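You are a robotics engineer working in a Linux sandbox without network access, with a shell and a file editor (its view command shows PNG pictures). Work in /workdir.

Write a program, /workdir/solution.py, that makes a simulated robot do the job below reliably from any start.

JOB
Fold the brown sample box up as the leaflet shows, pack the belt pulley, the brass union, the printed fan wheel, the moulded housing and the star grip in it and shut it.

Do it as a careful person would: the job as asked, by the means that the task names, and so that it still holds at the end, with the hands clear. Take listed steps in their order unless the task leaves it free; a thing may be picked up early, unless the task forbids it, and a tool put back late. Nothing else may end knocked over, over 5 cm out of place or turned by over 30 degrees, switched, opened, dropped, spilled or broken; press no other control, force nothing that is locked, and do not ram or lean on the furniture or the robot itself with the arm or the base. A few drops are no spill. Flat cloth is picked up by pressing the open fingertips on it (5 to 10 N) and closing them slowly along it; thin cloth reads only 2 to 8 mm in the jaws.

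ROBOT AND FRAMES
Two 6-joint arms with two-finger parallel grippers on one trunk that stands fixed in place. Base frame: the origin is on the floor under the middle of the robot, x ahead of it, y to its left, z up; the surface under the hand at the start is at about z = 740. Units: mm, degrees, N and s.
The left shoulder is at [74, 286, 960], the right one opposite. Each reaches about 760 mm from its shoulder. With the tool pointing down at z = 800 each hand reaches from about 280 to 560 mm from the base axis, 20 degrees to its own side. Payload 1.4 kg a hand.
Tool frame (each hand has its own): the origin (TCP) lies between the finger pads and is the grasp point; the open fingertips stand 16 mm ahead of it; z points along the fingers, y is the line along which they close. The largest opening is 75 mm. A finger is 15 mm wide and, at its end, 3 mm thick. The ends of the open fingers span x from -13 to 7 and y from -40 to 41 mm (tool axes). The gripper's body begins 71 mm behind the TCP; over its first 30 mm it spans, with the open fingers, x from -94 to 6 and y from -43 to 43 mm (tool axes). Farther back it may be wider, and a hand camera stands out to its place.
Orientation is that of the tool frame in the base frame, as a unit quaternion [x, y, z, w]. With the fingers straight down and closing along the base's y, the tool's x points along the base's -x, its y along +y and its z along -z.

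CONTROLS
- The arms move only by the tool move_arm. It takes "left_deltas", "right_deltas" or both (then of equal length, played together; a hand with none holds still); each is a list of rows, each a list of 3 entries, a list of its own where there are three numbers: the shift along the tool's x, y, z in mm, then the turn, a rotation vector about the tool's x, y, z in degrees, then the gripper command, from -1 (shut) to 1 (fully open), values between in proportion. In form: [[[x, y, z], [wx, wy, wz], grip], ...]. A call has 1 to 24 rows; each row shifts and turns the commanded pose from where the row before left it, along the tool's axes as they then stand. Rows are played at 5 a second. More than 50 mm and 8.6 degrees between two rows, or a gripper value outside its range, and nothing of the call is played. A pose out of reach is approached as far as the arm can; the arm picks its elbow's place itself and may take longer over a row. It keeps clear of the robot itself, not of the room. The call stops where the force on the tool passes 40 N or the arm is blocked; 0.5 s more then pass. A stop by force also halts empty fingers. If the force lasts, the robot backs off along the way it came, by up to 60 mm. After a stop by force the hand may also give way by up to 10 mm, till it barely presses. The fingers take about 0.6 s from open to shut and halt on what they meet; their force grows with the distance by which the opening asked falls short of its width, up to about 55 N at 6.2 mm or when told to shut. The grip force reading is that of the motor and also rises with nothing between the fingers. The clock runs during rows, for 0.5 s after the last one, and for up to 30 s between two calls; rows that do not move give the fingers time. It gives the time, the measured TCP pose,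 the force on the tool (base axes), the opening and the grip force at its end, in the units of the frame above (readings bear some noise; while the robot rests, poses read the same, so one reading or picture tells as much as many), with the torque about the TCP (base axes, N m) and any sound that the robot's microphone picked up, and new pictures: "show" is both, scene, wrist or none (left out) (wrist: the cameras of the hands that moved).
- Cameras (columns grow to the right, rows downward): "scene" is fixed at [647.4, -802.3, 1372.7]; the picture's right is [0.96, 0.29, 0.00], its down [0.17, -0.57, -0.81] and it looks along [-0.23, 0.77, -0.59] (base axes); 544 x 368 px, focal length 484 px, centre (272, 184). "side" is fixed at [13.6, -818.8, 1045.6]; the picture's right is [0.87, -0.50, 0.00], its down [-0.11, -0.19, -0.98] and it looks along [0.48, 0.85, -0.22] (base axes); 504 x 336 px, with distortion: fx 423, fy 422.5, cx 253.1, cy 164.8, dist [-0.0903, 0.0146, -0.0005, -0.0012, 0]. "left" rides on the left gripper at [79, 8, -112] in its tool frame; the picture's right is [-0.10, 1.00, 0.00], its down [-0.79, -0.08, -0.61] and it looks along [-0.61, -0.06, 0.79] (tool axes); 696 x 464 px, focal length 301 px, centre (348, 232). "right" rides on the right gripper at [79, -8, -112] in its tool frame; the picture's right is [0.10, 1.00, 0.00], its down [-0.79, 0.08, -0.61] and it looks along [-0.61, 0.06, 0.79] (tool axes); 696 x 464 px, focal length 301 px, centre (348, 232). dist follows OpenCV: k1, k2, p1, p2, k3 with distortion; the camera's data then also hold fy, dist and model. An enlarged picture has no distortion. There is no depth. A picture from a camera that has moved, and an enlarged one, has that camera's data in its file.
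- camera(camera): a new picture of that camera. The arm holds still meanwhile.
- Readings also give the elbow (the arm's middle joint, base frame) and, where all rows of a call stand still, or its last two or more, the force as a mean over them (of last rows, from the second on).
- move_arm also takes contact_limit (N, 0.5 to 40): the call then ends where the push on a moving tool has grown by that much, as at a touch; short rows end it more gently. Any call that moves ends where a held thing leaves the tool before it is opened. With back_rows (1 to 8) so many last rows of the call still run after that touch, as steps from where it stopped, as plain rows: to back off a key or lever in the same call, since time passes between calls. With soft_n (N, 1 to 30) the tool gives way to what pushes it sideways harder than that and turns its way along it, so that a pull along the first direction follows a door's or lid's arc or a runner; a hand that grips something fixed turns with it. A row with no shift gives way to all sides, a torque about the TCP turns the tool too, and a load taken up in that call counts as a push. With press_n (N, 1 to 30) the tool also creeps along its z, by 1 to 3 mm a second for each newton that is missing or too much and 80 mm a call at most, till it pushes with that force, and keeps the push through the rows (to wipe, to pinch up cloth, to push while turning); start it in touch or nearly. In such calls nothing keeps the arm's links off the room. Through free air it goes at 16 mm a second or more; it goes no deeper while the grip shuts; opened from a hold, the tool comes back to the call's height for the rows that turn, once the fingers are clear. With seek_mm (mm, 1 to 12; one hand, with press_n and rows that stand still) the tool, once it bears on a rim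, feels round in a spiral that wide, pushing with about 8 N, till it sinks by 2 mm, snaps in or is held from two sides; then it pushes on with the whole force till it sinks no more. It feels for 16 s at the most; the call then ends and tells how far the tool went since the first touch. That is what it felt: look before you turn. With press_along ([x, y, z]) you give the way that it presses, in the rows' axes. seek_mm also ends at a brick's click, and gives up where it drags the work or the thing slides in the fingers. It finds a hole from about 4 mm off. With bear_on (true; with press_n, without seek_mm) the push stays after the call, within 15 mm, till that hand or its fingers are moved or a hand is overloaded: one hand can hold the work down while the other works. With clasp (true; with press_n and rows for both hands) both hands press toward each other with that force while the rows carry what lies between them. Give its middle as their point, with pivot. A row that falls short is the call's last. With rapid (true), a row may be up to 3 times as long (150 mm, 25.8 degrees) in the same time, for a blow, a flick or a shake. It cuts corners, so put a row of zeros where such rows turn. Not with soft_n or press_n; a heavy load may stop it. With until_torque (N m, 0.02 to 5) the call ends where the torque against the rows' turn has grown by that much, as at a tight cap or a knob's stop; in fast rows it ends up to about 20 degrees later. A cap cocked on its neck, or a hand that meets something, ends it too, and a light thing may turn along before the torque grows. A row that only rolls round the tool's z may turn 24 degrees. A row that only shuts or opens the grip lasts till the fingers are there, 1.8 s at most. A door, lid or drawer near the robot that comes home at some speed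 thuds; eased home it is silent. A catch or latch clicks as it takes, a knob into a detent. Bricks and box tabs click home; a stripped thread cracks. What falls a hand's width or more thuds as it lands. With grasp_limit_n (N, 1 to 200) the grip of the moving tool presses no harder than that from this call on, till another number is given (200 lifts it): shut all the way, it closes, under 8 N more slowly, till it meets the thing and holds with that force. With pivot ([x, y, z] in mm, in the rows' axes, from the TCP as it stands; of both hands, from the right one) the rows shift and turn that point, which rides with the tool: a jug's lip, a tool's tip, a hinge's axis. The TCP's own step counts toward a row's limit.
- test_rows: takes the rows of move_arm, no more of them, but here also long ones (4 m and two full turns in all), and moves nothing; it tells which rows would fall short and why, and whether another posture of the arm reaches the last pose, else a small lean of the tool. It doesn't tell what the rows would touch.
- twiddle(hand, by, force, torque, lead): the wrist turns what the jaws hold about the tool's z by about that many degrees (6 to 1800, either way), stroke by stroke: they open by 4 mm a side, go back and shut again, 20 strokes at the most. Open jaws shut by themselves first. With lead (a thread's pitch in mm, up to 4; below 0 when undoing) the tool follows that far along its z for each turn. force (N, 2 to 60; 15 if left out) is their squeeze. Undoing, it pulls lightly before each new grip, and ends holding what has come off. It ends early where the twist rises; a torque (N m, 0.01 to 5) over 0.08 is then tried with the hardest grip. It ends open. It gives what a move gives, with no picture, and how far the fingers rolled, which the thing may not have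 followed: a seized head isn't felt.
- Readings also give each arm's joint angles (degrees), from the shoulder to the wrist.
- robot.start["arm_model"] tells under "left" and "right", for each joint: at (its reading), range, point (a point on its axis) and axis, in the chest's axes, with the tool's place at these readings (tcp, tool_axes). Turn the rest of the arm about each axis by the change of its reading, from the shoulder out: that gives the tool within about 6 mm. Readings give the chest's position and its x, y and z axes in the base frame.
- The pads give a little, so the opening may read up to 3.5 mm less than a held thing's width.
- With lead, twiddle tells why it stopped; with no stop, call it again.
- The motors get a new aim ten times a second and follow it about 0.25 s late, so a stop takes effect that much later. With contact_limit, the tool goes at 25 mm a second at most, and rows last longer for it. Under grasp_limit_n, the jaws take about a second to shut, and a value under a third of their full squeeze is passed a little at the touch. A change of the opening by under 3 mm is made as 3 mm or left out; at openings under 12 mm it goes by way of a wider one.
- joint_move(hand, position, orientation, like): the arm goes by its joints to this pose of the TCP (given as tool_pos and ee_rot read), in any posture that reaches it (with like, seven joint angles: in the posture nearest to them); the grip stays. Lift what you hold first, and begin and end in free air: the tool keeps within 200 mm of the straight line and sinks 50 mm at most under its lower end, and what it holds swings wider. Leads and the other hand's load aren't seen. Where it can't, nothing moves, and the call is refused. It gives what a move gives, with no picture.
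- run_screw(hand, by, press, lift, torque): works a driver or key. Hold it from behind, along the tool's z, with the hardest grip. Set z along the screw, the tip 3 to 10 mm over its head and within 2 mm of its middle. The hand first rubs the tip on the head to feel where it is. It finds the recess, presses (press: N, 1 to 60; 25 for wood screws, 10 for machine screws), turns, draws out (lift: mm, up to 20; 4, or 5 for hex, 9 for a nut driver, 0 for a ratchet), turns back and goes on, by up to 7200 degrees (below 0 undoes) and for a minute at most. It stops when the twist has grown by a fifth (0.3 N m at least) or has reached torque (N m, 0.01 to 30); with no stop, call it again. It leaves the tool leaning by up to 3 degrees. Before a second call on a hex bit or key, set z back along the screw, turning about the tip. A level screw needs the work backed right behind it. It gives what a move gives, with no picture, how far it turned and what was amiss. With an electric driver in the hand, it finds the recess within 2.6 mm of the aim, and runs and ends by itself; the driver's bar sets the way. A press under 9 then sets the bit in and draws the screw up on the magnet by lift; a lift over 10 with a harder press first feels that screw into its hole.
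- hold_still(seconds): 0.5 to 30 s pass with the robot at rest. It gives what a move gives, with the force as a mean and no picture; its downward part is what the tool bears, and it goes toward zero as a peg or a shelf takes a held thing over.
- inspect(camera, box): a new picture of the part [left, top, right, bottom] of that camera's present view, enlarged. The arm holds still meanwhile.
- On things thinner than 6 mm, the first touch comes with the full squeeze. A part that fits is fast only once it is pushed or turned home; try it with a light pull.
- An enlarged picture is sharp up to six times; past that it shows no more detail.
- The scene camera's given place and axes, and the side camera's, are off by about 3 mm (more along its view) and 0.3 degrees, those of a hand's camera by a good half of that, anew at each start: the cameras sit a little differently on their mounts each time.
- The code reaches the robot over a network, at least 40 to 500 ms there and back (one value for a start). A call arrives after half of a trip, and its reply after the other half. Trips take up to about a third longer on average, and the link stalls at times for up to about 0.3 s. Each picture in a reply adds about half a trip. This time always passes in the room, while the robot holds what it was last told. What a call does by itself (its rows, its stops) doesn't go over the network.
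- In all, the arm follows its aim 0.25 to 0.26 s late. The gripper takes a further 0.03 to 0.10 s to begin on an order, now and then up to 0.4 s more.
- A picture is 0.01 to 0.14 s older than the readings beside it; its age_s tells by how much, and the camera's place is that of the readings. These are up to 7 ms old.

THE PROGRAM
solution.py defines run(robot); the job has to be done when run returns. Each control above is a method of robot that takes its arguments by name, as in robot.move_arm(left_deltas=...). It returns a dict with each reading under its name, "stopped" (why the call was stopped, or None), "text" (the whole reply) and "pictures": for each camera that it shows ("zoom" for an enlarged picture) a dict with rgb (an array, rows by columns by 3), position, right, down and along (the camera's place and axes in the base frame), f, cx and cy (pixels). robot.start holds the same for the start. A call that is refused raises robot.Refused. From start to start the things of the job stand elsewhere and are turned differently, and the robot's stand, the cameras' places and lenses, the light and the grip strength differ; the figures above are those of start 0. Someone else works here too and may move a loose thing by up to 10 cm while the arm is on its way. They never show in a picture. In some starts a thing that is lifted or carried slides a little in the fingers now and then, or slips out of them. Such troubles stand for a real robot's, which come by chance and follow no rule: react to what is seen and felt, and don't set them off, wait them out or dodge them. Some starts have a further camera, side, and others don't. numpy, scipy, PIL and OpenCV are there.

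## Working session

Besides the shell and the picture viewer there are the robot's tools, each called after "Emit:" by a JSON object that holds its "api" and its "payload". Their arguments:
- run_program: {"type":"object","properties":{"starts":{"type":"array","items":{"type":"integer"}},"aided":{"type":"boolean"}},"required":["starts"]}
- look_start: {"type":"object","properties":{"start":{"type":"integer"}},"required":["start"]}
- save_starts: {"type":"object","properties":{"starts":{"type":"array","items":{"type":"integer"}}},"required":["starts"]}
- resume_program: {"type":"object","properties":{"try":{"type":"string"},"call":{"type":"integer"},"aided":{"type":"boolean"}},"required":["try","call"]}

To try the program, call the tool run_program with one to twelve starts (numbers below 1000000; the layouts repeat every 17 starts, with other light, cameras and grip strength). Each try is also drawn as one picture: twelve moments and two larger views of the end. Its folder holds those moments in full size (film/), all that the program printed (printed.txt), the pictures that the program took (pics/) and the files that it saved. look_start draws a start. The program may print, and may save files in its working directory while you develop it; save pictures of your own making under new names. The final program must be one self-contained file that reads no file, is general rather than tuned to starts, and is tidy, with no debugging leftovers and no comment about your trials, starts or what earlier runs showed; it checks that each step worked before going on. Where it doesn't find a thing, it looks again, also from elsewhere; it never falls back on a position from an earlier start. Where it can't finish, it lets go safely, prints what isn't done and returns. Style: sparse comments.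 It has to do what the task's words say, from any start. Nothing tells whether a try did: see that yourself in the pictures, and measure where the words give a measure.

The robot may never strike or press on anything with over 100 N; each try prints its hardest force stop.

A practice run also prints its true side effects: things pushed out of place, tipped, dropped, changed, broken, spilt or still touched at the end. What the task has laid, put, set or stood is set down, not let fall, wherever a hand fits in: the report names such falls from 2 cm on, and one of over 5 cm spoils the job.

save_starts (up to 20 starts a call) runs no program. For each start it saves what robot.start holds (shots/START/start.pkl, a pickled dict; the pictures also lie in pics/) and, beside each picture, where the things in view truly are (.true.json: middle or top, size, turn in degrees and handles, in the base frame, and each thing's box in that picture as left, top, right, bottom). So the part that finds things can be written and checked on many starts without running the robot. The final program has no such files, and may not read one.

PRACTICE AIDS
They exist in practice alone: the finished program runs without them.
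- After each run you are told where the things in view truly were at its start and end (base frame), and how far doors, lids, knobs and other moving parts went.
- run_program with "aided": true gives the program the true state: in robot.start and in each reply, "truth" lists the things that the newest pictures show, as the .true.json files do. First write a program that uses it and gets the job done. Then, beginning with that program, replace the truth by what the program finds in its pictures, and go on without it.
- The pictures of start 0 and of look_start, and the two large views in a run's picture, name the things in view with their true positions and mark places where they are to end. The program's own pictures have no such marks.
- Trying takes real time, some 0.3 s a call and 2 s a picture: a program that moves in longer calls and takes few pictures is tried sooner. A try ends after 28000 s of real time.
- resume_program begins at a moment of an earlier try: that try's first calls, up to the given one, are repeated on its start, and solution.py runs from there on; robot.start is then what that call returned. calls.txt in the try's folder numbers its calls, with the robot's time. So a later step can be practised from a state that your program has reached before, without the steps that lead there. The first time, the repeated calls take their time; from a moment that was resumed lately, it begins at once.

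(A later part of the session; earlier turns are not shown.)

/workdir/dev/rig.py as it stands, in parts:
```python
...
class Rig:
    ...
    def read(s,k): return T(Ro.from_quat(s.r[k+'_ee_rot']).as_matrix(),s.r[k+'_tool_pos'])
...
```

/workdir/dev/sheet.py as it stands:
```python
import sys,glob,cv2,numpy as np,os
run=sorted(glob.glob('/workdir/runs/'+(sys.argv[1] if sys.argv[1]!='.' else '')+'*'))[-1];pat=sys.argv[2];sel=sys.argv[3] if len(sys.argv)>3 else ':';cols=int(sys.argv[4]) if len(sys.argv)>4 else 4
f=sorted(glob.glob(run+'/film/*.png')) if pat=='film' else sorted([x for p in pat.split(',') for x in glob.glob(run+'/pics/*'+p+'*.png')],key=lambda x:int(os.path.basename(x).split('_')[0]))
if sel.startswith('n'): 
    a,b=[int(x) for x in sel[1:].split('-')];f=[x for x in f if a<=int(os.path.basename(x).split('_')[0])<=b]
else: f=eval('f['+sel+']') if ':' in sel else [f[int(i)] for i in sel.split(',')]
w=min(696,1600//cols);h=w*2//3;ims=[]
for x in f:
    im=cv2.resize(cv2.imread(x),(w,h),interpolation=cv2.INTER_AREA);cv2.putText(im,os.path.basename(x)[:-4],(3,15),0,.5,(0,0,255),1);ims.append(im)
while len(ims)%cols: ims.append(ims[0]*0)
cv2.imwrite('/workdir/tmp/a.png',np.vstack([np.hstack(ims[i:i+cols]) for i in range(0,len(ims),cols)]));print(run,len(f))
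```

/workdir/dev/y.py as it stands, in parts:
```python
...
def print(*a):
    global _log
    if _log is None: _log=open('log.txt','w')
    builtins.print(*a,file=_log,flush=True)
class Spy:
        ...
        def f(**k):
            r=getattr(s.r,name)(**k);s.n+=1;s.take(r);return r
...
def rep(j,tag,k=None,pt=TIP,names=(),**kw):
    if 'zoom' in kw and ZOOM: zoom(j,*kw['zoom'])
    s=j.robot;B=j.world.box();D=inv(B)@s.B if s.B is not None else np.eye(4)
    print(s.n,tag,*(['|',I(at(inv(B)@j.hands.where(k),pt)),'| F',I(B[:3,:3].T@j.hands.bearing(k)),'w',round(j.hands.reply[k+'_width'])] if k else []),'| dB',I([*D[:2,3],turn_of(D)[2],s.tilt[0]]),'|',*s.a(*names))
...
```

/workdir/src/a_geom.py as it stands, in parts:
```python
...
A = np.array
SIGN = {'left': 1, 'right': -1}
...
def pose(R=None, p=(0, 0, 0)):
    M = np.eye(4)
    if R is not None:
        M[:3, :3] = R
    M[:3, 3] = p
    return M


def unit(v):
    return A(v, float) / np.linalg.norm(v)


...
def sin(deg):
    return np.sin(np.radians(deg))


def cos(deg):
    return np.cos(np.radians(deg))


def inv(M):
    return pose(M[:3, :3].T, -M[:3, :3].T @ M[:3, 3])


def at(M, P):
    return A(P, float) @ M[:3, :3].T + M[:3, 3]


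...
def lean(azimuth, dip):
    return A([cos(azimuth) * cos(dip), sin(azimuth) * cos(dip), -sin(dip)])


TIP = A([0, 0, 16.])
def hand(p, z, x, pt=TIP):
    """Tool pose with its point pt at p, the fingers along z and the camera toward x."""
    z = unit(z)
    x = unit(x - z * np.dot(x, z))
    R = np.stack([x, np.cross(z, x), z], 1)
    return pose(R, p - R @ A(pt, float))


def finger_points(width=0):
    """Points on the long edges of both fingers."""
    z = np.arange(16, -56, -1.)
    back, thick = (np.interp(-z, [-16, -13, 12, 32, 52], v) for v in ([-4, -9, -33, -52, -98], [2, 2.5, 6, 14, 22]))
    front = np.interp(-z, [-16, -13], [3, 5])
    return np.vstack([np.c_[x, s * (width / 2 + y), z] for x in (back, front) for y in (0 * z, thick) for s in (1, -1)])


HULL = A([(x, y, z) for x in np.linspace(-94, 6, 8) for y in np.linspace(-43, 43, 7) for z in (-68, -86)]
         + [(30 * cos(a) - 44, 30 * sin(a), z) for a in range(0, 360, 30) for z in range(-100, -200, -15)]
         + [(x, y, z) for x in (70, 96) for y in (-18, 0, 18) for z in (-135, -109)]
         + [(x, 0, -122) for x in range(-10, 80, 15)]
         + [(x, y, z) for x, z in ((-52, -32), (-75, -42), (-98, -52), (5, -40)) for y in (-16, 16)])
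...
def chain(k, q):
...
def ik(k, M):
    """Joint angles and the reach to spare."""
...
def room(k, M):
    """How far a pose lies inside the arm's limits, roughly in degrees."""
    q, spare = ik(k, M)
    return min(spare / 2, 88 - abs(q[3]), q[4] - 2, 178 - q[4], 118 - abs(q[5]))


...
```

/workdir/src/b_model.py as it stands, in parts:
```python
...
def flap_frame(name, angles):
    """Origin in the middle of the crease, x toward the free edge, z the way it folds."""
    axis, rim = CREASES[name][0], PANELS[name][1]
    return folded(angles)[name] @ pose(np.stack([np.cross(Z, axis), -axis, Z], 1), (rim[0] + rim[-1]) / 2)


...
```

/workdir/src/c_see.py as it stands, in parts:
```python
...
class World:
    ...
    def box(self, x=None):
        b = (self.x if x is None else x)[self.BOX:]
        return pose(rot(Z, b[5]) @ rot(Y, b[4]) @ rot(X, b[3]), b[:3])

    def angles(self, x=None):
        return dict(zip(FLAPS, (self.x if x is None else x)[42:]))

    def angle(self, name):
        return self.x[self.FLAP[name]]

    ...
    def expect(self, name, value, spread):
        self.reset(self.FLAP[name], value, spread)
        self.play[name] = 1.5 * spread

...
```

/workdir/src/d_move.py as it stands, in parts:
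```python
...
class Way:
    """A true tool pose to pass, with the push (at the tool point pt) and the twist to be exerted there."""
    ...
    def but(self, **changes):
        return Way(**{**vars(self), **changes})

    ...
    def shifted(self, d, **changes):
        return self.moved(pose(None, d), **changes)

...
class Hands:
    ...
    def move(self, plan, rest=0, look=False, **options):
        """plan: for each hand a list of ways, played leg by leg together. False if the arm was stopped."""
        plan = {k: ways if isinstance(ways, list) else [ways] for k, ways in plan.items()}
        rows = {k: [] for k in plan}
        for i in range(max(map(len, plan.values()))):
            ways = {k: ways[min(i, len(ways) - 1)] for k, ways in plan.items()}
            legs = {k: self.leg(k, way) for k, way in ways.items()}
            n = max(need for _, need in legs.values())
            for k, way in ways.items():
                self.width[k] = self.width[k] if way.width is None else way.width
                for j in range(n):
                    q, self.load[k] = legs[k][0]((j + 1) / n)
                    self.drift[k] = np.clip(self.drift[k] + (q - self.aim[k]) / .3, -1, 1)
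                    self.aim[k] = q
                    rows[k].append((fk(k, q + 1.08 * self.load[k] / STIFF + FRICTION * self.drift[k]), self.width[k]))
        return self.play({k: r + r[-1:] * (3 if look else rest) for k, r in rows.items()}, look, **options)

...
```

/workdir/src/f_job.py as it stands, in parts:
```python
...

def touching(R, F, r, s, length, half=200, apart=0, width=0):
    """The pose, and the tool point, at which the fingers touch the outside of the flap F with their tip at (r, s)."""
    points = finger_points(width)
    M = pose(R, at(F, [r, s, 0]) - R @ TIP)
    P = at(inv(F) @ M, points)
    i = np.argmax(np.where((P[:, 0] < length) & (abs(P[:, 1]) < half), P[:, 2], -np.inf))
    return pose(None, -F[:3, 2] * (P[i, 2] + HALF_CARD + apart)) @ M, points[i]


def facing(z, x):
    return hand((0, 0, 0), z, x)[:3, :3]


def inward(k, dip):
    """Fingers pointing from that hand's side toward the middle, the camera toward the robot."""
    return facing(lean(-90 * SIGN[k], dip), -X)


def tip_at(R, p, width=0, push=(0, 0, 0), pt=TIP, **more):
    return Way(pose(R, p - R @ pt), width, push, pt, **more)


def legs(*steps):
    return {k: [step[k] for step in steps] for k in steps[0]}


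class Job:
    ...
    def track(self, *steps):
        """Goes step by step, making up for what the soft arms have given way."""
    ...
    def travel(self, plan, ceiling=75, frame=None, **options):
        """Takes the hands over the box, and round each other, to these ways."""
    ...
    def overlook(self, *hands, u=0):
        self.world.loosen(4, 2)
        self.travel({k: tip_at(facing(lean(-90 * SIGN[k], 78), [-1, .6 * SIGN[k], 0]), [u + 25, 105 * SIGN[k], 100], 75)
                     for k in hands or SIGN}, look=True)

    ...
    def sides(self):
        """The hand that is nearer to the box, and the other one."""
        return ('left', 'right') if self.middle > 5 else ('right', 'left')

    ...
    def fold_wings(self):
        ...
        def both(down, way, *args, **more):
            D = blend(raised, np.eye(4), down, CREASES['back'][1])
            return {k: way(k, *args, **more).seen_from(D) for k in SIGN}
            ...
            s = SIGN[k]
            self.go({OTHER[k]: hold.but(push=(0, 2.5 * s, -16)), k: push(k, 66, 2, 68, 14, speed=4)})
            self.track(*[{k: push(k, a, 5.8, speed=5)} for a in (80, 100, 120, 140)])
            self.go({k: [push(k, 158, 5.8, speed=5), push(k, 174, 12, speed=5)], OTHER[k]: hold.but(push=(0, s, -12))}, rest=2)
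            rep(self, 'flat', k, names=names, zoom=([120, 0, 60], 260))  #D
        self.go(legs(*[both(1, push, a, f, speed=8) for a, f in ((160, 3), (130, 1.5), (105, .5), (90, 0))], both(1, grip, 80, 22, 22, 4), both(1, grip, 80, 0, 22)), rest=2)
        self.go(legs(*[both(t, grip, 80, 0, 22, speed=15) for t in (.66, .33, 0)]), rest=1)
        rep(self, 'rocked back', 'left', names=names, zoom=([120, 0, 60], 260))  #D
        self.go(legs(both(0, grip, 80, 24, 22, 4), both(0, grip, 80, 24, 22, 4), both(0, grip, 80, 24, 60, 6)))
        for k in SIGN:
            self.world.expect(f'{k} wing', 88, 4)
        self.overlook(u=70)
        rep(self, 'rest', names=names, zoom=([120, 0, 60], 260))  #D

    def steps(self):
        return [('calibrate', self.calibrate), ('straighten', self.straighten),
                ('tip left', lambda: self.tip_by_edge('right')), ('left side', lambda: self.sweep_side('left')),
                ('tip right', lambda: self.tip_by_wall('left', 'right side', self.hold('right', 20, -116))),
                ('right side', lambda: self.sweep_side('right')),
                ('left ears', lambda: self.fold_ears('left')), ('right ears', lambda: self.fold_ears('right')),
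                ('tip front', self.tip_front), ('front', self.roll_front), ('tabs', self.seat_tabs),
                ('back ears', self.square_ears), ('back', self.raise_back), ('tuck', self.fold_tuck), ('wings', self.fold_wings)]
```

```bash
cd /workdir
python3 - <<'E'
s=open('src/f_job.py').read()
s=s.replace("""        self.go(legs(both(0, grip, 80, 24, 22, 4), both(0, grip, 80, 24, 22, 4), both(0, grip, 80, 24, 60, 6)))
""","""        self.go(legs(*[both(0, push, a, f, speed=5) for a, f in ((80, 0), (80, 0), (102, .8), (102, .8), (75, 0))], both(0, grip, 80, 24, 62, 2)))
""").replace("self.world.expect(f'{k} wing', 88, 4)","self.world.expect(f'{k} wing', 91, 4)")
s=s.replace('''def touching(R, F, r, s, length, half=200, apart=0, width=0):
    """The pose, and the tool point, at which the fingers touch the outside of the flap F with their tip at (r, s)."""
    points = finger_points(width)
    M = pose(R, at(F, [r, s, 0]) - R @ TIP)
''','''def touching(R, F, r, s, length, half=200, apart=0, y=0):
    """The pose, and the tool point, at which the finger at y touches the outside of the flap F with its tip at (r, s)."""
    points = finger_points(2 * abs(y))
    points = points[points[:, 1] * y >= 0]
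    M = pose(R, at(F, [r, s, 0]) - R @ (TIP + Y * y))
''')
s=s.replace('''    def steps(self):''','''    def shut(self):
        """One hand holds the tray; the other, astride the lid, swings it over and guides the tuck in."""
        k, o = self.sides()
        s = SIGN[k]
        self.overlook(u=70)

        def frame(name, back, lid, tuck=53):
            return flap_frame(name, {**self.world.angles(), 'back': back, 'lid': lid, 'tuck': tuck})

        def astride(back, lid, force=0, gap=0, **more):
            azimuth, dip, roll, r = (np.interp(back + lid, [40, 100], v) for v in ([68, 90], [28, 52], [40, 0], [100, 92]))
            z = lean(-s * azimuth, dip)
            R = facing(z, s * np.cross(z, lean(0, roll)) * -1)
            F = frame('lid', back, lid)
            M, pt = touching(R, F, r, 58 * np.sign(F[1, 1]) * s, 127.5, 87.5, gap, 37.5 * np.sign(R[0, 1]))
            return Way(M, 75, F[:3, 2] * force, pt, **more)

        def tucking(lid, tuck, r, force, down=1, **more):
            rear = at(frame('lid', 87, lid), [92, 0, -4])
            F = frame('tuck', 87, lid, tuck)
            front = at(F, [r, 0, -3])
            across = unit(rear - front)
            z = -Y * s * cos(52) - np.cross(across, Y) * sin(52)
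            R, width = facing(z, Y * s), np.linalg.norm(rear - front)
            return tip_at(R, front + Y * s * 50, width, X * force - Z * down, TIP - Y * width / 2 * np.sign(R[0, 1]), **more)

        def rest_on(u, v, z, push):
            R, p = inward(o, 28), A([u, -s * v, z])
            return [tip_at(R, p + Z * 25), tip_at(R, p, speed=8), tip_at(R, p, push=push, speed=8)]
        back, lid = self.world.angle('back'), self.world.angle('lid')
        start, hold = astride(back, lid, gap=10), rest_on(-20, 82, 46, (2, 0, -13))
        names = ['back', 'lid', 'tuck', 'left wing', 'right wing']  #D
        self.travel({k: start.shifted([-15, 45 * s, 15]), o: hold[0]}, ceiling=130)
        self.go({k: start.but(speed=12), o: hold[1:]})
        rep(self, 'astride', k, names=names, zoom=([60, 0, 70], 330))  #D
        self.go({k: [astride(a, 5, 1.3, speed=12) for a in (50, 65, 80, 90)] + [astride(90, 20, 2.2, speed=10)]})
        rep(self, 'upright', k, names=names, zoom=([30, 0, 90], 300))  #D
        self.go({k: [astride(90, a, 2.3, speed=8) for a in (35, 48)]})
        rep(self, 'l48', k, names=names, zoom=([0, 0, 70], 260))  #D
        self.go({k: astride(90, 58, 2.3, speed=6)})
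        rep(self, 'l58', k, names=names, zoom=([0, 0, 70], 260))  #D
        corner = rest_on(-65, 84, 49, (-2, 0, -15))
        self.go({o: [hold[1], hold[0].but(speed=8)] + corner})
        self.go({k: astride(89, 65, 2.2, speed=6)})
        rep(self, 'l65', k, names=names, zoom=([0, 0, 70], 260))  #D
        self.go({k: [tucking(65, 53, 27, 0, 2, speed=4), tucking(66, 70, 26, 1.8, 2, speed=4)]})
        rep(self, 't70', k, names=names, zoom=([-20, 0, 60], 220))  #D
        self.track({k: tucking(67, 88, 24, 4.5, speed=4)}, {k: tucking(68, 104, 22, 6.5, speed=4)})
        rep(self, 't104', k, names=names, zoom=([-20, 0, 60], 220))  #D
        self.go({k: tucking(78, 100, 19, 6.5, speed=4)}, rest=1)
        rep(self, 'l78', k, names=names, zoom=([-20, 0, 60], 220))  #D
        self.go({k: astride(88, 80, 3.5, speed=5)})
        self.go({k: astride(88, 90, 10, speed=5)}, rest=2)
        rep(self, 'down', k, names=names, zoom=([-20, 0, 60], 220))  #D
        self.go({k: [astride(88, 90, speed=6), astride(88, 90, gap=10, speed=5), astride(88, 90, gap=60)], o: corner[1::-1]})
        rep(self, 'free', k, names=names, zoom=([-20, 0, 60], 220))  #D

    def steps(self):''').replace("('wings', self.fold_wings)]","('wings', self.fold_wings),\n                ('shut', self.shut)]")
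open('src/f_job.py','w').write(s)
E
cat > dev/trace.py <<'E'
_go=Job.go
def go(self,plan,frame=None,**o):
    if STEP[0]==TRACE:
        B=self.world.box()
        for k,v in plan.items():
            for w in (v if isinstance(v,list) else [v]):
                M=w.M if frame is None else inv(B)@frame@w.M
                builtins.print(k[0],'pt',I(at(M,w.pt)),'z',M[:3,2].round(1),'x',M[:3,0].round(1),'w',w.width and round(w.width),'F',w.push,'room',round(room(k,B@M)),'low',round(at(M,HULL)[:,2].min()))
    _go(self,plan,frame,**o)
Job.go=go;STEP=['']
_steps=Job.steps
Job.steps=lambda j:[(n,lambda n=n,f=f:(STEP.__setitem__(0,n),f())) for n,f in _steps(j)]
E
dev/b add=dev/trace.py "TRACE='shut'" && SKIP="calibrate,straighten,right side,left ears,right ears,tip front,wings" python3 dev/fake.py 13 | tail -n +13
```

```text
r pt 95 -105 130 z [-0.   0.2 -1. ] x [-0.9 -0.5 -0.1] w None F [0. 0. 0.] room 24 low 180
r pt 109 -100 130 z [ 0.1  0.4 -0.9] x [-0.8 -0.4 -0.3] w 75 F [0. 0. 0.] room 39 low 175
r pt 124 -94 130 z [ 0.2  0.6 -0.8] x [-0.8 -0.4 -0.5] w 75 F [0. 0. 0.] room 54 low 166
r pt 138 -89 130 z [ 0.3  0.7 -0.7] x [-0.7 -0.3 -0.6] w 75 F [0. 0. 0.] room 49 low 144
r pt 152 -83 130 z [ 0.3  0.8 -0.5] x [-0.6 -0.2 -0.8] w 75 F [0. 0. 0.] room 40 low 111
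r pt 167 -132 107 z [ 0.3  0.8 -0.5] x [-0.6 -0.2 -0.8] w 75 F [0. 0. 0.] room 40 low 90
l pt 95 105 130 z [-0.  -0.2 -1. ] x [-0.9  0.5 -0.1] w None F [0. 0. 0.] room 24 low 180
l pt 66 99 130 z [-0.  -0.4 -0.9] x [-0.9  0.3 -0.1] w 0 F [0. 0. 0.] room 36 low 174
l pt 38 93 130 z [-0.  -0.6 -0.8] x [-1.   0.2 -0.1] w 0 F [0. 0. 0.] room 48 low 164
l pt 9 88 130 z [-0.  -0.8 -0.6] x [-1.   0.1 -0.1] w 0 F [0. 0. 0.] room 40 low 151
l pt -20 82 130 z [-0.  -0.9 -0.5] x [-1.  0.  0.] w 0 F [0. 0. 0.] room 28 low 131
l pt -20 82 71 z [ 0.  -0.9 -0.5] x [-1. -0. -0.] w 0 F [0. 0. 0.] room 28 low 72
r pt 182 -87 92 z [ 0.3  0.8 -0.5] x [-0.6 -0.2 -0.8] w 75 F [-0.  0.  0.] room 44 low 75
l pt -20 82 46 z [ 0.  -0.9 -0.5] x [-1. -0. -0.] w 0 F [0. 0. 0.] room 28 low 47
l pt -20 82 46 z [ 0.  -0.9 -0.5] x [-1. -0. -0.] w 0 F [  2.   0. -13.] room 28 low 47
r pt 159 -87 121 z [ 0.2  0.8 -0.6] x [-0.5 -0.4 -0.8] w 75 F [-1.1  0.   0.7] room 45 low 105
r pt 128 -87 147 z [ 0.1  0.8 -0.6] x [-0.3 -0.6 -0.8] w 75 F [-1.2  0.   0.4] room 48 low 138
r pt 88 -87 162 z [ 0.1  0.7 -0.7] x [-0.1 -0.7 -0.7] w 75 F [-1.3  0.   0.1] room 51 low 163
r pt 62 -64 138 z [ 0.   0.6 -0.8] x [-0.  -0.8 -0.6] w 75 F [-1.3  0.  -0.1] room 54 low 174
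r pt 39 -60 132 z [ 0.   0.6 -0.8] x [ 0.  -0.8 -0.6] w 75 F [-2.1  0.  -0.8] room 56 low 173
r pt 18 -60 122 z [ 0.   0.6 -0.8] x [ 0.  -0.8 -0.6] w 75 F [-1.9  0.  -1.3] room 57 low 163
r pt 2 -60 109 z [ 0.   0.6 -0.8] x [ 0.  -0.8 -0.6] w 75 F [-1.5  0.  -1.7] room 57 low 150
r pt -7 -60 96 z [ 0.   0.6 -0.8] x [ 0.  -0.8 -0.6] w 75 F [-1.2  0.  -2. ] room 58 low 138
l pt -20 82 46 z [ 0.  -0.9 -0.5] x [-1. -0. -0.] w 0 F [0. 0. 0.] room 28 low 47
l pt -20 82 71 z [ 0.  -0.9 -0.5] x [-1. -0. -0.] w 0 F [0. 0. 0.] room 28 low 72
l pt -65 84 74 z [ 0.  -0.9 -0.5] x [-1. -0. -0.] w 0 F [0. 0. 0.] room 28 low 75
l pt -65 84 49 z [ 0.  -0.9 -0.5] x [-1. -0. -0.] w 0 F [0. 0. 0.] room 28 low 50
l pt -65 84 49 z [ 0.  -0.9 -0.5] x [-1. -0. -0.] w 0 F [ -2.   0. -15.] room 28 low 50
r pt -12 -60 88 z [ 0.   0.6 -0.8] x [ 0.  -0.8 -0.6] w 75 F [-1.  0. -2.] room 58 low 129
r pt -67 -50 98 z [-0.1  0.6 -0.8] x [-0.  -0.8 -0.6] w 59 F [ 0.  0. -2.] room 55 low 134
r pt -63 -50 89 z [ 0.   0.6 -0.8] x [ 0.  -0.8 -0.6] w 55 F [ 1.8  0.  -2. ] room 60 low 129
r pt -57 -50 83 z [ 0.1  0.6 -0.8] x [ 0.1 -0.8 -0.6] w 48 F [ 4.5  0.  -1. ] room 64 low 123
r pt -51 -50 80 z [ 0.2  0.6 -0.8] x [ 0.1 -0.8 -0.6] w 42 F [ 6.5  0.  -1. ] room 67 low 119
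r pt -56 -50 61 z [ 0.2  0.6 -0.7] x [ 0.2 -0.8 -0.6] w 42 F [ 6.5  0.  -1. ] room 70 low 100
r pt -19 -60 67 z [ 0.   0.6 -0.8] x [ 0.  -0.8 -0.6] w 75 F [-0.7  0.  -3.4] room 58 low 109
r pt -21 -60 51 z [ 0.   0.6 -0.8] x [ 0.  -0.8 -0.6] w 75 F [ -0.3   0.  -10. ] room 58 low 93
r pt -21 -60 51 z [ 0.   0.6 -0.8] x [ 0.  -0.8 -0.6] w 75 F [-0.  0. -0.] room 58 low 93
r pt -21 -60 61 z [ 0.   0.6 -0.8] x [ 0.  -0.8 -0.6] w 75 F [-0.  0. -0.] room 58 low 103
r pt -19 -60 111 z [ 0.   0.6 -0.8] x [ 0.  -0.8 -0.6] w 75 F [-0.  0. -0.] room 58 low 153
l pt -65 84 49 z [ 0.  -0.9 -0.5] x [-1. -0. -0.] w 0 F [0. 0. 0.] room 28 low 50
l pt -65 84 74 z [ 0.  -0.9 -0.5] x [-1. -0. -0.] w 0 F [0. 0. 0.] room 28 low 75
layout 13 sim time 473
```

```bash
cd /workdir && dev/b "from=038_start13:wings" FEED=False
```

```text
resume 038_start13 call 143
```

Emit:
{"api": "resume_program", "payload": {"try": "038_start13", "call": 143, "aided": true}}

```text
start 13: the program ran to its end; ended at 472 s after 38 calls; force stops 0; side effects: return box lid is still touched; return box roll is still touched; picture: runs/041_start13/film.png
truly, at the start (base frame, mm): brown sample box middle [404.0, -59.0, 741.0], turned -89.0 degrees; belt pulley middle [320.0, 217.0, 748.0], turned -58.0 degrees; brown sample box inside top [406.0, -59.0, 743.0], turned -89.0 degrees; brass union middle [452.0, 261.0, 749.0], turned -21.0 degrees; printed fan wheel middle [285.0, -249.0, 749.0], turned -98.0 degrees; moulded housing middle [430.0, -262.0, 748.0], turned 105.0 degrees; star grip middle [356.0, -331.0, 749.0], turned -88.0 degrees; brown sample box right front ear middle [313.0, -175.0, 741.0], turned to -0.0 degrees (shut 90.0, open 0.0); brown sample box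 right side middle [407.0, -173.0, 741.0], turned to 0.0 degrees (shut 90.0, open 0.0); brown sample box left front ear middle [307.0, 53.0, 741.0], turned to -0.0 degrees (shut 90.0, open 0.0); brown sample box front wall middle [312.0, -61.0, 741.0], turned to -0.0 degrees (shut 90.0, open 0.0); brown sample box wall top middle [286.0, -62.0, 741.0], turned to -0.0 degrees (shut 90.0, open 0.0); brown sample box inner wall middle [261.0, -62.0, 741.0], turned to 0.0 degrees (shut 90.0, open 0.0); brown sample box right back ear middle [498.0, -170.0, 741.0], turned to 0.0 degrees (shut 90.0, open 0.0); brown sample box left side middle [401.0, 55.0, 741.0], turned to 0.0 degrees (shut 90.0, open 0.0); brown sample box back wall middle [496.0, -56.0, 741.0], turned to -0.0 degrees (shut 90.0, open 0.0)
truly, at the end (base frame, mm): brown sample box middle [351.0, 4.0, 742.0], turned -96.0 degrees; belt pulley middle [320.0, 217.0, 748.0], turned -58.0 degrees; brown sample box inside top [353.0, 4.0, 743.0], turned -96.0 degrees; brass union middle [452.0, 261.0, 749.0], turned -21.0 degrees; printed fan wheel middle [285.0, -249.0, 749.0], turned -98.0 degrees; moulded housing middle [430.0, -262.0, 748.0], turned 105.0 degrees; star grip middle [356.0, -331.0, 749.0], turned -88.0 degrees; brown sample box right lid wing middle [344.0, -81.0, 804.0], turned to 96.1 degrees (shut 90.0, open 0.0); brown sample box lid flap middle [292.0, 11.0, 841.0], turned to 53.0 degrees (shut 90.0, open 0.0); brown sample box left lid wing middle [362.0, 87.0, 805.0], turned to 103.4 degrees (shut 90.0, open 0.0); brown sample box right front ear middle [279.0, -51.0, 764.0], turned to 89.6 degrees (shut 90.0, open 0.0); brown sample box left side middle [361.0, 95.0, 764.0],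 turned to 91.2 degrees (shut 90.0, open 0.0); brown sample box lid middle [364.0, 3.0, 818.0], turned to 60.4 degrees (shut 90.0, open 0.0); brown sample box wall top middle [286.0, 11.0, 787.0], turned to 84.1 degrees (shut 90.0, open 0.0); brown sample box right side middle [342.0, -87.0, 764.0], turned to 89.9 degrees (shut 90.0, open 0.0); brown sample box front wall middle [282.0, 12.0, 764.0], turned to 89.4 degrees (shut 90.0, open 0.0)
truly, parts that move: brown sample box right front ear turns from 90 (shut) to 0 (open) degrees: -0 at the start, -0 to 89.6 on the way, 89.6 at the end; brown sample box right side turns from 90 (shut) to 0 (open) degrees: 0 at the start, 0 to 90.1 on the way, 89.9 at the end; brown sample box left front ear turns from 90 (shut) to 0 (open) degrees: -0 at the start, -0 to -0 on the way, -0 at the end; brown sample box front wall turns from 90 (shut) to 0 (open) degrees: -0 at the start, -0 to 89.4 on the way, 89.4 at the end; brown sample box wall top turns from 90 (shut) to 0 (open) degrees: -0 at the start, -0 to 84.1 on the way, 84.1 at the end; brown sample box inner wall turns from 90 (shut) to 0 (open) degrees: 0 at the start, 0 to 95 on the way, 94.9 at the end; brown sample box right back ear turns from 90 (shut) to 0 (open) degrees: 0 at the start, 0 to 90.9 on the way, 90.1 at the end; brown sample box left side turns from 90 (shut) to 0 (open) degrees: 0 at the start, 0 to 91.2 on the way, 91.2 at the end
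```

```bash
cd /workdir && dev/lg | grep -v "CLASH 1[4-6].*box"; python3 dev/sheet.py . zoom -11: 4
```

```text
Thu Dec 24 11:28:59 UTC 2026
== runs/041_start13
# wings 143 384
148 pinched | 151 104 89 | F -1 -3 0 w 2 | dB 7 -4 0 0 | 39.9 40.9 36.8 5.2 53.2
150 rocked | 190 93 25 | F 3 -3 -1 w 2 | dB 21 -5 0 37 | 79.9 79.3 36.4 -0.2 53.1
  track -2 1 -5 82.9 83.6
  track -3 -2 -1 100.4 80.0
  track -5 -6 4 125.4 79.7
  track -5 -9 6 146.8 79.6
157 flat | 189 53 12 | F -3 -2 -14 w 22 | dB 22 -3 0 36 | 172.0 79.4 36.3 0.1 53.0
  track 3 -5 2 172.0 92.0
  track 6 -4 5 172.0 99.0
  track 8 -1 6 172.0 115.1
  track 11 1 7 172.0 140.1
164 flat | 186 -51 12 | F -1 2 -14 w 22 | dB 22 -3 0 36 | 172.0 172.0 36.3 0.1 53.0
167 rocked back | 142 92 95 | F -2 0 1 w 2 | dB 6 -2 -1 1 | 80.9 80.4 36.3 5.8 53.0
  look 169 left [126  15] [  0.4 -12.7   0.1]
170 rest | dB 5 -4 -0 0 | 96.2 96.1 36.2 1.5 53.0
# shut 170 0
174 astride | 181 -39 79 | F 2 1 -1 w 75 | dB 6 -5 -0 0 | 36.2 1.5 53.0 (96.2) 96.1
176 upright | 3 -57 131 | F -5 -0 -1 w 75 | dB 5 -5 -1 0 | (36.2) 20.4 53.0 96.2 96.1
178 l48 | -37 -56 107 | F -6 -1 -1 w 75 | dB 5 -5 -1 0 | (36.2) 52.1 53.0 96.2 96.1
180 l58 | -47 -57 95 | F -2 -0 -2 w 75 | dB 5 -5 -1 0 | (36.2) 61.4 53.0 96.2 96.1
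STOP 181 short the robot's body; short by 3.0 mm and 1.0 degrees)
right_to
Traceback (most recent call last):
  File "solution.py", line 1162, in run
    marks[n]=pickle.dumps(snapshot(j));print('#',n,spy.n,round(spy.t));f()
                                                                       ~^^
  File "solution.py", line 1060, in shut
    self.go({o: [hold[1], hold[0].but(speed=8)] + corner})
    ~~~~~~~^^^^^^^^^^^^^^^^^^^^^^^^^^^^^^^^^^^^^^^^^^^^^^^
  File "solution.py", line 616, in go
    raise Failed('the arm was stopped')
<run_path>.Failed: the arm was stopped

/workdir/runs/041_start13 10
```

View /workdir/tmp/a.png

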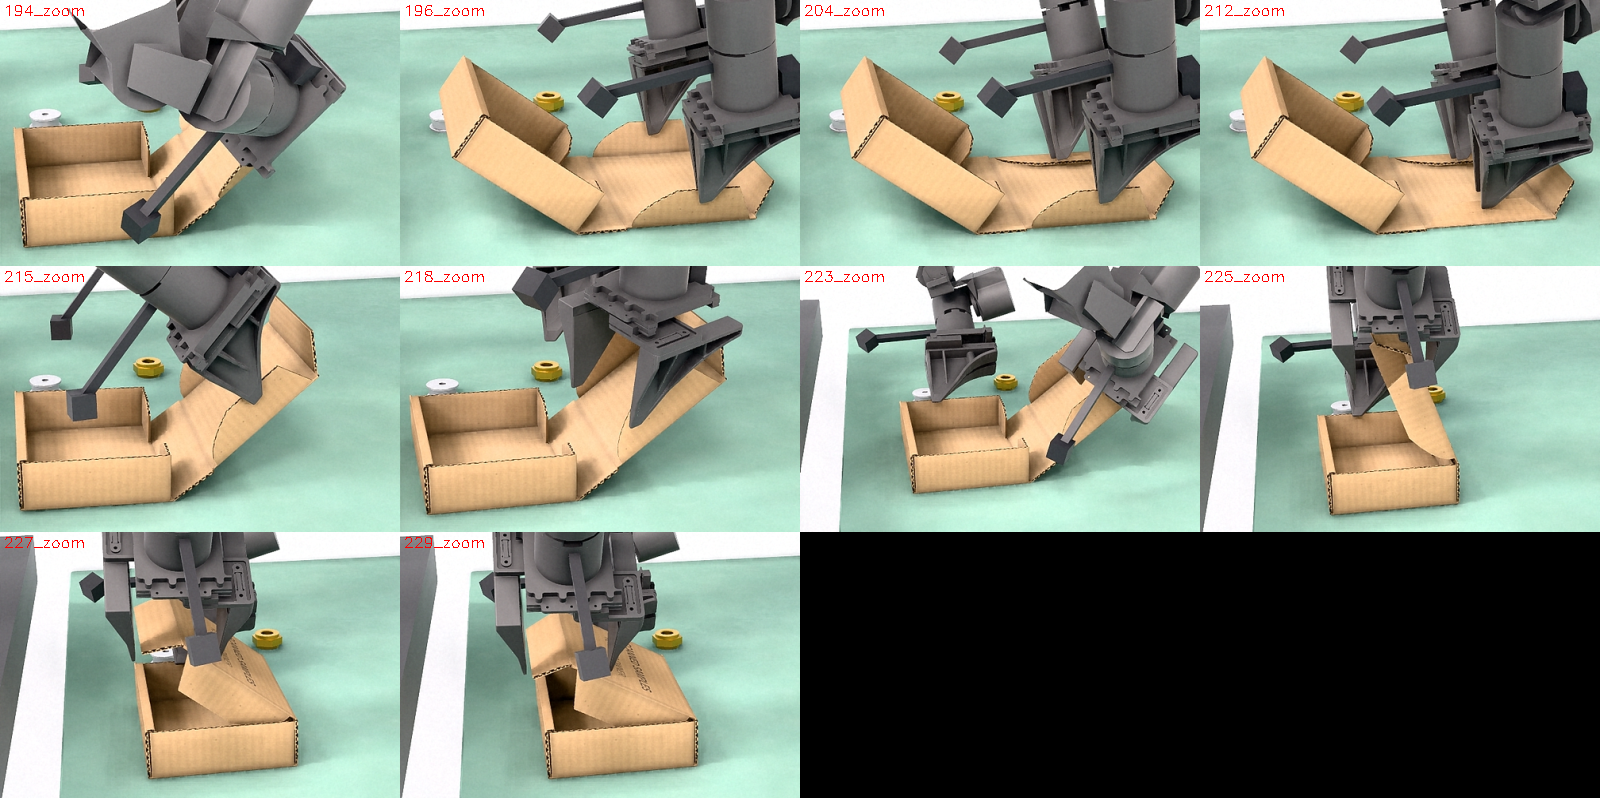

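```bash
cd /workdir && grep -n "181\|180" runs/041*/calls.txt | cut -c1-400 | tail -3; cat > tmp/q3.py <<'E'
import numpy as np,glob
exec(''.join(open(f).read() for f in sorted(glob.glob('src/[a-y]*.py'))))
np.set_printoptions(precision=0,suppress=True)
for k in ('left',):
  for az,dip,x in ((90,28,-X),(100,28,-X),(90,28,X),(80,28,X),(90,45,-X),(90,45,Y),(100,40,Y)):
    M=hand([345-65-10,84,740+60],lean(-az,dip),x);q=ik(k,M)[0];J=chain(k,q)[0]
    P=at(M,HULL);print(az,dip,x,q,round(room(k,M)),'wrist',J[3][1][:3,3],J[4][1][:3,3],'motor',at(J[3][1],[-65,0,75]),'minx',P[np.argmin(P[:,0])],'low',P[:,2].min().round())
E
python3 tmp/q3.py
```

```text
62:62 180.4 s move_arm
180:180 466.7 s inspect
181:181 471.8 s move_arm
90 28 [-1. -0. -0.] [ 12.  29. 145. -16.  30.  25.] 28 wrist [287. 251. 954.] [314. 245. 886.] motor [373. 232. 909.] minx [174. 209. 887.] low 801.0
100 28 [-1. -0. -0.] [ 13.  34. 133.   9.  28.  10.] 26 wrist [335. 238. 956.] [341. 237. 882.] motor [405. 222. 887.] minx [194. 197. 882.] low 795.0
90 28 [1. 0. 0.] [  18.   24.  168.  -42.   33. -145.] -27 wrist [190. 257. 949.] [226. 245. 886.] motor [280. 227. 918.] minx [172. 152. 818.] low 801.0
80 28 [1. 0. 0.] [  25.   36.  175.  -79.   43. -129.] -11 wrist [149. 259. 933.] [199. 237. 882.] motor [240. 218. 929.] minx [161. 180. 803.] low 795.0
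90 45 [-1. -0. -0.] [ 19.  19. 141.   2.  48.  26.] 46 wrist [292. 220. 999.] [314. 213. 929.] motor [373. 193. 948.] minx [174. 178. 920.] low 823.0
90 45 [0. 1. 0.] [ 29.   6. 148.  -1.  52. -51.] 50 wrist [ 242.  198. 1026.] [270. 182. 960.] motor [321. 153. 988.] minx [227.  77. 926.] low 821.0
100 40 [0. 1. 0.] [ 24.  14. 141.   9.  42. -53.] 40 wrist [ 282.  201. 1021.] [301. 193. 950.] motor [358. 167. 967.] minx [238. 151. 858.] low 806.0
```

```bash
cd /workdir && python3 - <<'E'
s=open('src/f_job.py').read()
s=s.replace("((80, 0), (80, 0), (102, .8), (102, .8), (75, 0))","((80, 0), (80, 0), (97, .6), (97, .6), (75, 0))")
s=s.replace("""            R, p = inward(o, 28), A([u, -s * v, z])
            return [tip_at(R, p + Z * 25),""","""            R, p = facing(lean(102 * s, 28), -X), A([u, -s * v, z])
            return [tip_at(R, p + [0, -8 * s, 16]),""")
s=s.replace("rest_on(-20, 82, 46, (2, 0, -13))","rest_on(-22, 85, 46, (2, 0, -13))").replace("rest_on(-65, 84, 49, (-2, 0, -15))","rest_on(-67, 80, 50, (-1.5, 0, -15))")
s=s.replace("for a in (35, 48)]})\n        rep(self, 'l48', k, names=names, zoom=([0, 0, 70], 260))  #D\n        self.go({k: astride(90, 58, 2.3, speed=6)})\n","for a in (35, 45, 52)]})\n")
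s=s.replace("self.go({k: astride(89, 65, 2.2, speed=6)})","self.go({k: astride(89, 64, 2, speed=6)})")
open('src/f_job.py','w').write(s)
E
dev/b "from=041_start13:shut" FEED=False
```

```text
resume 041_start13 call 170
```

Emit:
{"api": "resume_program", "payload": {"try": "041_start13", "call": 170, "aided": true}}

```text
start 13: the program ran to its end; ended at 476 s after 12 calls; force stops 0; side effects: return box lid is still touched; return box flap is still touched; picture: runs/042_start13/film.png
truly, at the start (base frame, mm): brown sample box middle [404.0, -59.0, 741.0], turned -89.0 degrees; belt pulley middle [320.0, 217.0, 748.0], turned -58.0 degrees; brown sample box inside top [406.0, -59.0, 743.0], turned -89.0 degrees; brass union middle [452.0, 261.0, 749.0], turned -21.0 degrees; printed fan wheel middle [285.0, -249.0, 749.0], turned -98.0 degrees; moulded housing middle [430.0, -262.0, 748.0], turned 105.0 degrees; star grip middle [356.0, -331.0, 749.0], turned -88.0 degrees; brown sample box right front ear middle [313.0, -175.0, 741.0], turned to -0.0 degrees (shut 90.0, open 0.0); brown sample box right side middle [407.0, -173.0, 741.0], turned to 0.0 degrees (shut 90.0, open 0.0); brown sample box left front ear middle [307.0, 53.0, 741.0], turned to -0.0 degrees (shut 90.0, open 0.0); brown sample box front wall middle [312.0, -61.0, 741.0], turned to -0.0 degrees (shut 90.0, open 0.0); brown sample box wall top middle [286.0, -62.0, 741.0], turned to -0.0 degrees (shut 90.0, open 0.0); brown sample box inner wall middle [261.0, -62.0, 741.0], turned to 0.0 degrees (shut 90.0, open 0.0); brown sample box right back ear middle [498.0, -170.0, 741.0], turned to 0.0 degrees (shut 90.0, open 0.0); brown sample box left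 side middle [401.0, 55.0, 741.0], turned to 0.0 degrees (shut 90.0, open 0.0); brown sample box back wall middle [496.0, -56.0, 741.0], turned to -0.0 degrees (shut 90.0, open 0.0)
truly, at the end (base frame, mm): brown sample box middle [346.0, 8.0, 741.0], turned -91.0 degrees; belt pulley middle [320.0, 217.0, 748.0], turned -58.0 degrees; brown sample box inside top [348.0, 8.0, 743.0], turned -91.0 degrees; brass union middle [452.0, 261.0, 749.0], turned -21.0 degrees; printed fan wheel middle [285.0, -249.0, 749.0], turned -98.0 degrees; moulded housing middle [430.0, -262.0, 748.0], turned 105.0 degrees; star grip middle [356.0, -331.0, 749.0], turned -88.0 degrees; brown sample box right lid wing middle [378.0, -78.0, 829.0], turned to 96.1 degrees (shut 90.0, open 0.0); brown sample box lid flap middle [344.0, 8.0, 878.0], turned to 92.1 degrees (shut 90.0, open 0.0); brown sample box left side middle [348.0, 99.0, 764.0], turned to 91.5 degrees (shut 90.0, open 0.0); brown sample box lid middle [395.0, 7.0, 836.0], turned to 56.4 degrees (shut 90.0, open 0.0); brown sample box wall top middle [280.0, 9.0, 787.0], turned to 88.7 degrees (shut 90.0, open 0.0); brown sample box inner wall middle [284.0, 9.0, 765.0], turned to 90.4 degrees (shut 90.0, open 0.0); brown sample box front wall middle [277.0, 9.0, 764.0], turned to 89.4 degrees (shut 90.0, open 0.0); brown sample box left lid wing middle [382.0, 92.0, 829.0], turned to 96.4 degrees (shut 90.0, open 0.0); brown sample box right side middle [344.0, -84.0, 764.0], turned to 89.9 degrees (shut 90.0, open 0.0)
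truly, parts that move: brown sample box right front ear turns from 90 (shut) to 0 (open) degrees: -0 at the start, -0 to 89.6 on the way, 89.6 at the end; brown sample box right side turns from 90 (shut) to 0 (open) degrees: 0 at the start, 0 to 90.1 on the way, 89.9 at the end; brown sample box left front ear turns from 90 (shut) to 0 (open) degrees: -0 at the start, -0 to -0 on the way, -0 at the end; brown sample box front wall turns from 90 (shut) to 0 (open) degrees: -0 at the start, -0 to 89.4 on the way, 89.4 at the end; brown sample box wall top turns from 90 (shut) to 0 (open) degrees: -0 at the start, -0 to 88.7 on the way, 88.7 at the end; brown sample box inner wall turns from 90 (shut) to 0 (open) degrees: 0 at the start, 0 to 95 on the way, 90.4 at the end; brown sample box right back ear turns from 90 (shut) to 0 (open) degrees: 0 at the start, 0 to 90.9 on the way, 90.1 at the end; brown sample box left side turns from 90 (shut) to 0 (open) degrees: 0 at the start, 0 to 91.5 on the way, 91.5 at the end
```

```bash
cd /workdir && dev/lg | grep -v "CLASH 1[4-6].*box"; python3 dev/sheet.py . zoom -8: 4
```

```text
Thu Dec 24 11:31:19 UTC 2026
== runs/042_start13
# shut 170 448
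174 astride | 181 -38 78 | F 2 1 -2 w 75 | dB 6 -6 -0 0 | 36.2 1.4 53.0 (96.2) 96.1
176 upright | 3 -57 130 | F -5 -2 0 w 75 | dB 5 -7 -1 0 | (36.2) 20.4 53.0 96.2 96.1
178 l58 | -44 -58 101 | F -4 -1 -2 w 75 | dB 4 -7 -1 0 | (36.2) 57.1 53.0 96.2 96.1
181 l65 | -42 -57 95 | F 3 4 -6 w 75 | dB -2 -7 -4 0 | (36.2) 63.6 52.6 96.2 96.1
STOP 182 stopped in row 10 (right hand): the held thing left the tool; the commanded pose is now the measured one
Traceback (most recent call last):
  File "solution.py", line 1160, in run
    marks[n]=pickle.dumps(snapshot(j));print('#',n,spy.n,round(spy.t));f()
                                                                       ~^^
  File "solution.py", line 1061, in shut
    self.go({k: [tucking(65, 53, 27, 0, 2, speed=4), tucking(66, 70, 26, 1.8, 2, speed=4)]})
    ~~~~~~~^^^^^^^^^^^^^^^^^^^^^^^^^^^^^^^^^^^^^^^^^^^^^^^^^^^^^^^^^^^^^^^^^^^^^^^^^^^^^^^^^
  File "solution.py", line 616, in go
    raise Failed('the arm was stopped')
<run_path>.Failed: the arm was stopped

/workdir/runs/042_start13 5
```

View /workdir/tmp/a.png

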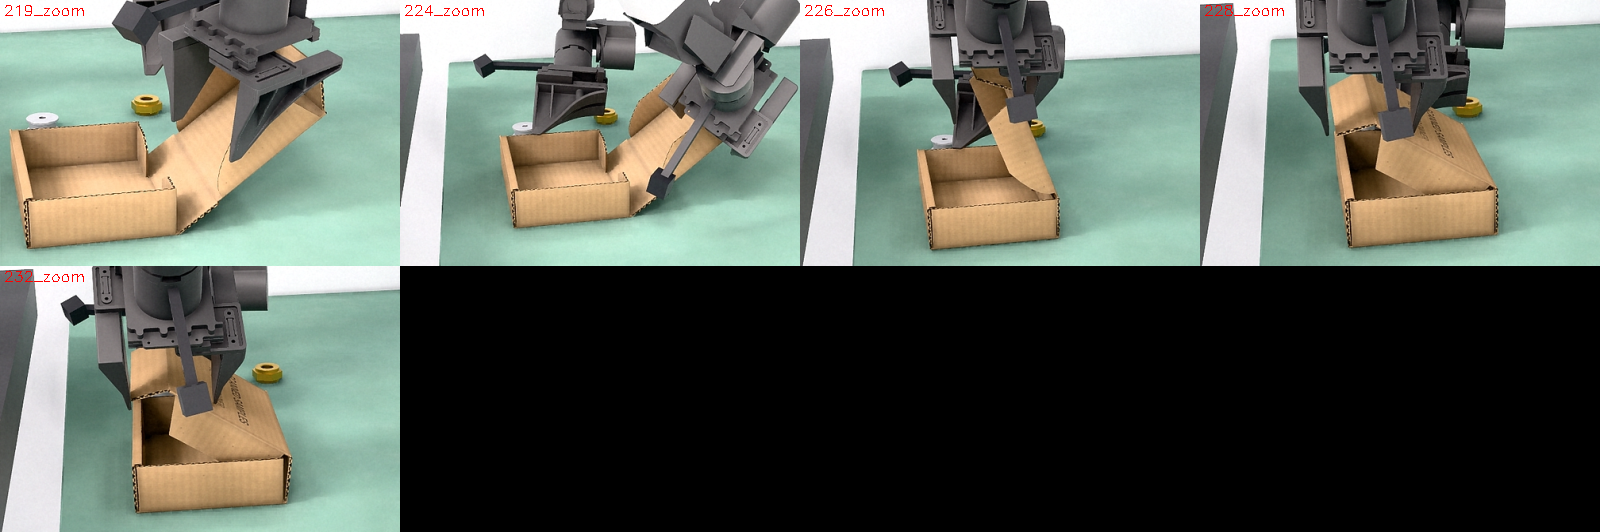

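```bash
cd /workdir && python3 - <<'E'
s=open('src/d_move.py').read()
s=s.replace("""                self.width[k] = self.width[k] if way.width is None else way.width
                for j in range(n):
""","""                first = self.width[k]
                change = 0 if way.width is None else way.width - first
                stages = max(1, abs(change) // 3.5)
                for j in range(n):
                    self.width[k] = first + change * np.ceil(stages * (j + 1) / n) / stages
""")
open('src/d_move.py','w').write(s)
s=open('src/f_job.py').read()
a=s.index("        def astride(back");b=s.index("    def steps(self):")
s=s[:a]+'''        def astride(back, lid, force=0, gap=0, **more):
            azimuth, dip, roll, r, v = (np.interp(back + lid, [40, 100, 112, 150], values) for values in (
                [68, 90, 90, 90], [28, 52, 52, 52], [40, 0, 0, -12], [100, 94, 94, 97], [58, 58, 58, -52]))
            z = lean(-s * azimuth, dip)
            R = facing(z, s * np.cross(lean(0, roll), z))
            F = frame('lid', back, lid)
            M, pt = touching(R, F, r, v * np.sign(F[1, 1]) * s, 127.5, 87.5, gap, 37.5 * np.sign(R[0, 1]))
            return Way(M, 75, F[:3, 2] * force, pt, **more)

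        def tucking(lid, tuck, r, force, down=1, **more):
            rear = at(frame('lid', 87, lid), [97, 0, -4])
            front = at(frame('tuck', 87, lid, tuck), [r, 0, -3])
            z = -Y * s * cos(52) - np.cross(unit(rear - front), Y) * sin(52)
            R, width = facing(z, Y * s), np.linalg.norm(rear - front)
            return tip_at(R, front - Y * s * 52, width, X * force - Z * down, TIP - Y * width / 2 * np.sign(R[0, 1]), **more)

        def hold(push=(0, 0, 0), up=0):
            return tip_at(facing(lean(100 * s, 28), -X), A([-30, -s * (87 + up / 2), 47 + up]), 0, push, speed=8)
        start = astride(self.world.angle('back'), self.world.angle('lid'), gap=10)
        names = ['back', 'lid', 'tuck', 'left wing', 'right wing']  #D
        self.travel({k: start.shifted([-15, 45 * s, 15]), o: hold(up=20)}, ceiling=130)
        self.go({k: start.but(speed=12), o: [hold(), hold((1.5, 0, -14))]})
        rep(self, 'astride', o, names=names)  #D
        self.go({k: [astride(a, 5, 1.3, speed=12) for a in (50, 65, 80, 90)] + [astride(90, 22, 2.2, speed=10)]})
        rep(self, 'upright', o, names=names)  #D
        self.go({k: [astride(90, a, 1.7, speed=10) for a in (35, 48, 60, 64)], o: hold((.5, .7 * s, -14))})
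        rep(self, 'l64', o, names=names, zoom=([0, 0, 70], 260))  #D
        self.go({k: [tucking(64, 53, 25, 0, 1.5, speed=4), tucking(65, 70, 25, 2, 1.5, speed=4)], o: hold((-1, 0, -16))})
        rep(self, 't70', k, names=names, zoom=([-20, 0, 60], 220))  #D
        self.track({k: tucking(66, 88, 24, 4.5, speed=4)}, {k: tucking(68, 104, 23, 6.5, speed=4)})
        rep(self, 't104', k, names=names, zoom=([-20, 0, 60], 220))  #D
        self.go({k: tucking(78, 100, 20, 6.5, speed=4)}, rest=1)
        rep(self, 'l78', k, names=names, zoom=([-20, 0, 60], 220))  #D
        self.go({k: astride(88, 80, 3.5, speed=5)})
        self.go({o: [hold(), hold(up=30)]})
        rep(self, 'l80', k, names=names, zoom=([-20, 0, 60], 220))  #D
        self.go({k: astride(88, 90, 10, speed=5)}, rest=2)
        rep(self, 'down', k, names=names, zoom=([-20, 0, 60], 220))  #D
        self.go({k: [astride(88, 90, speed=6), astride(88, 90, gap=10, speed=5), astride(88, 90, gap=60)]})
        rep(self, 'free', k, names=names, zoom=([-20, 0, 60], 220))  #D

'''+s[b:]
open('src/f_job.py','w').write(s)
E
dev/b && SKIP="calibrate,straighten,right side,left ears,right ears,tip front,wings" python3 dev/fake.py 13 5; dev/b "from=041_start13:shut" FEED=False
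```

```text
layout 13 sim time 472
layout 5 sim time 475
resume 041_start13 call 170
```

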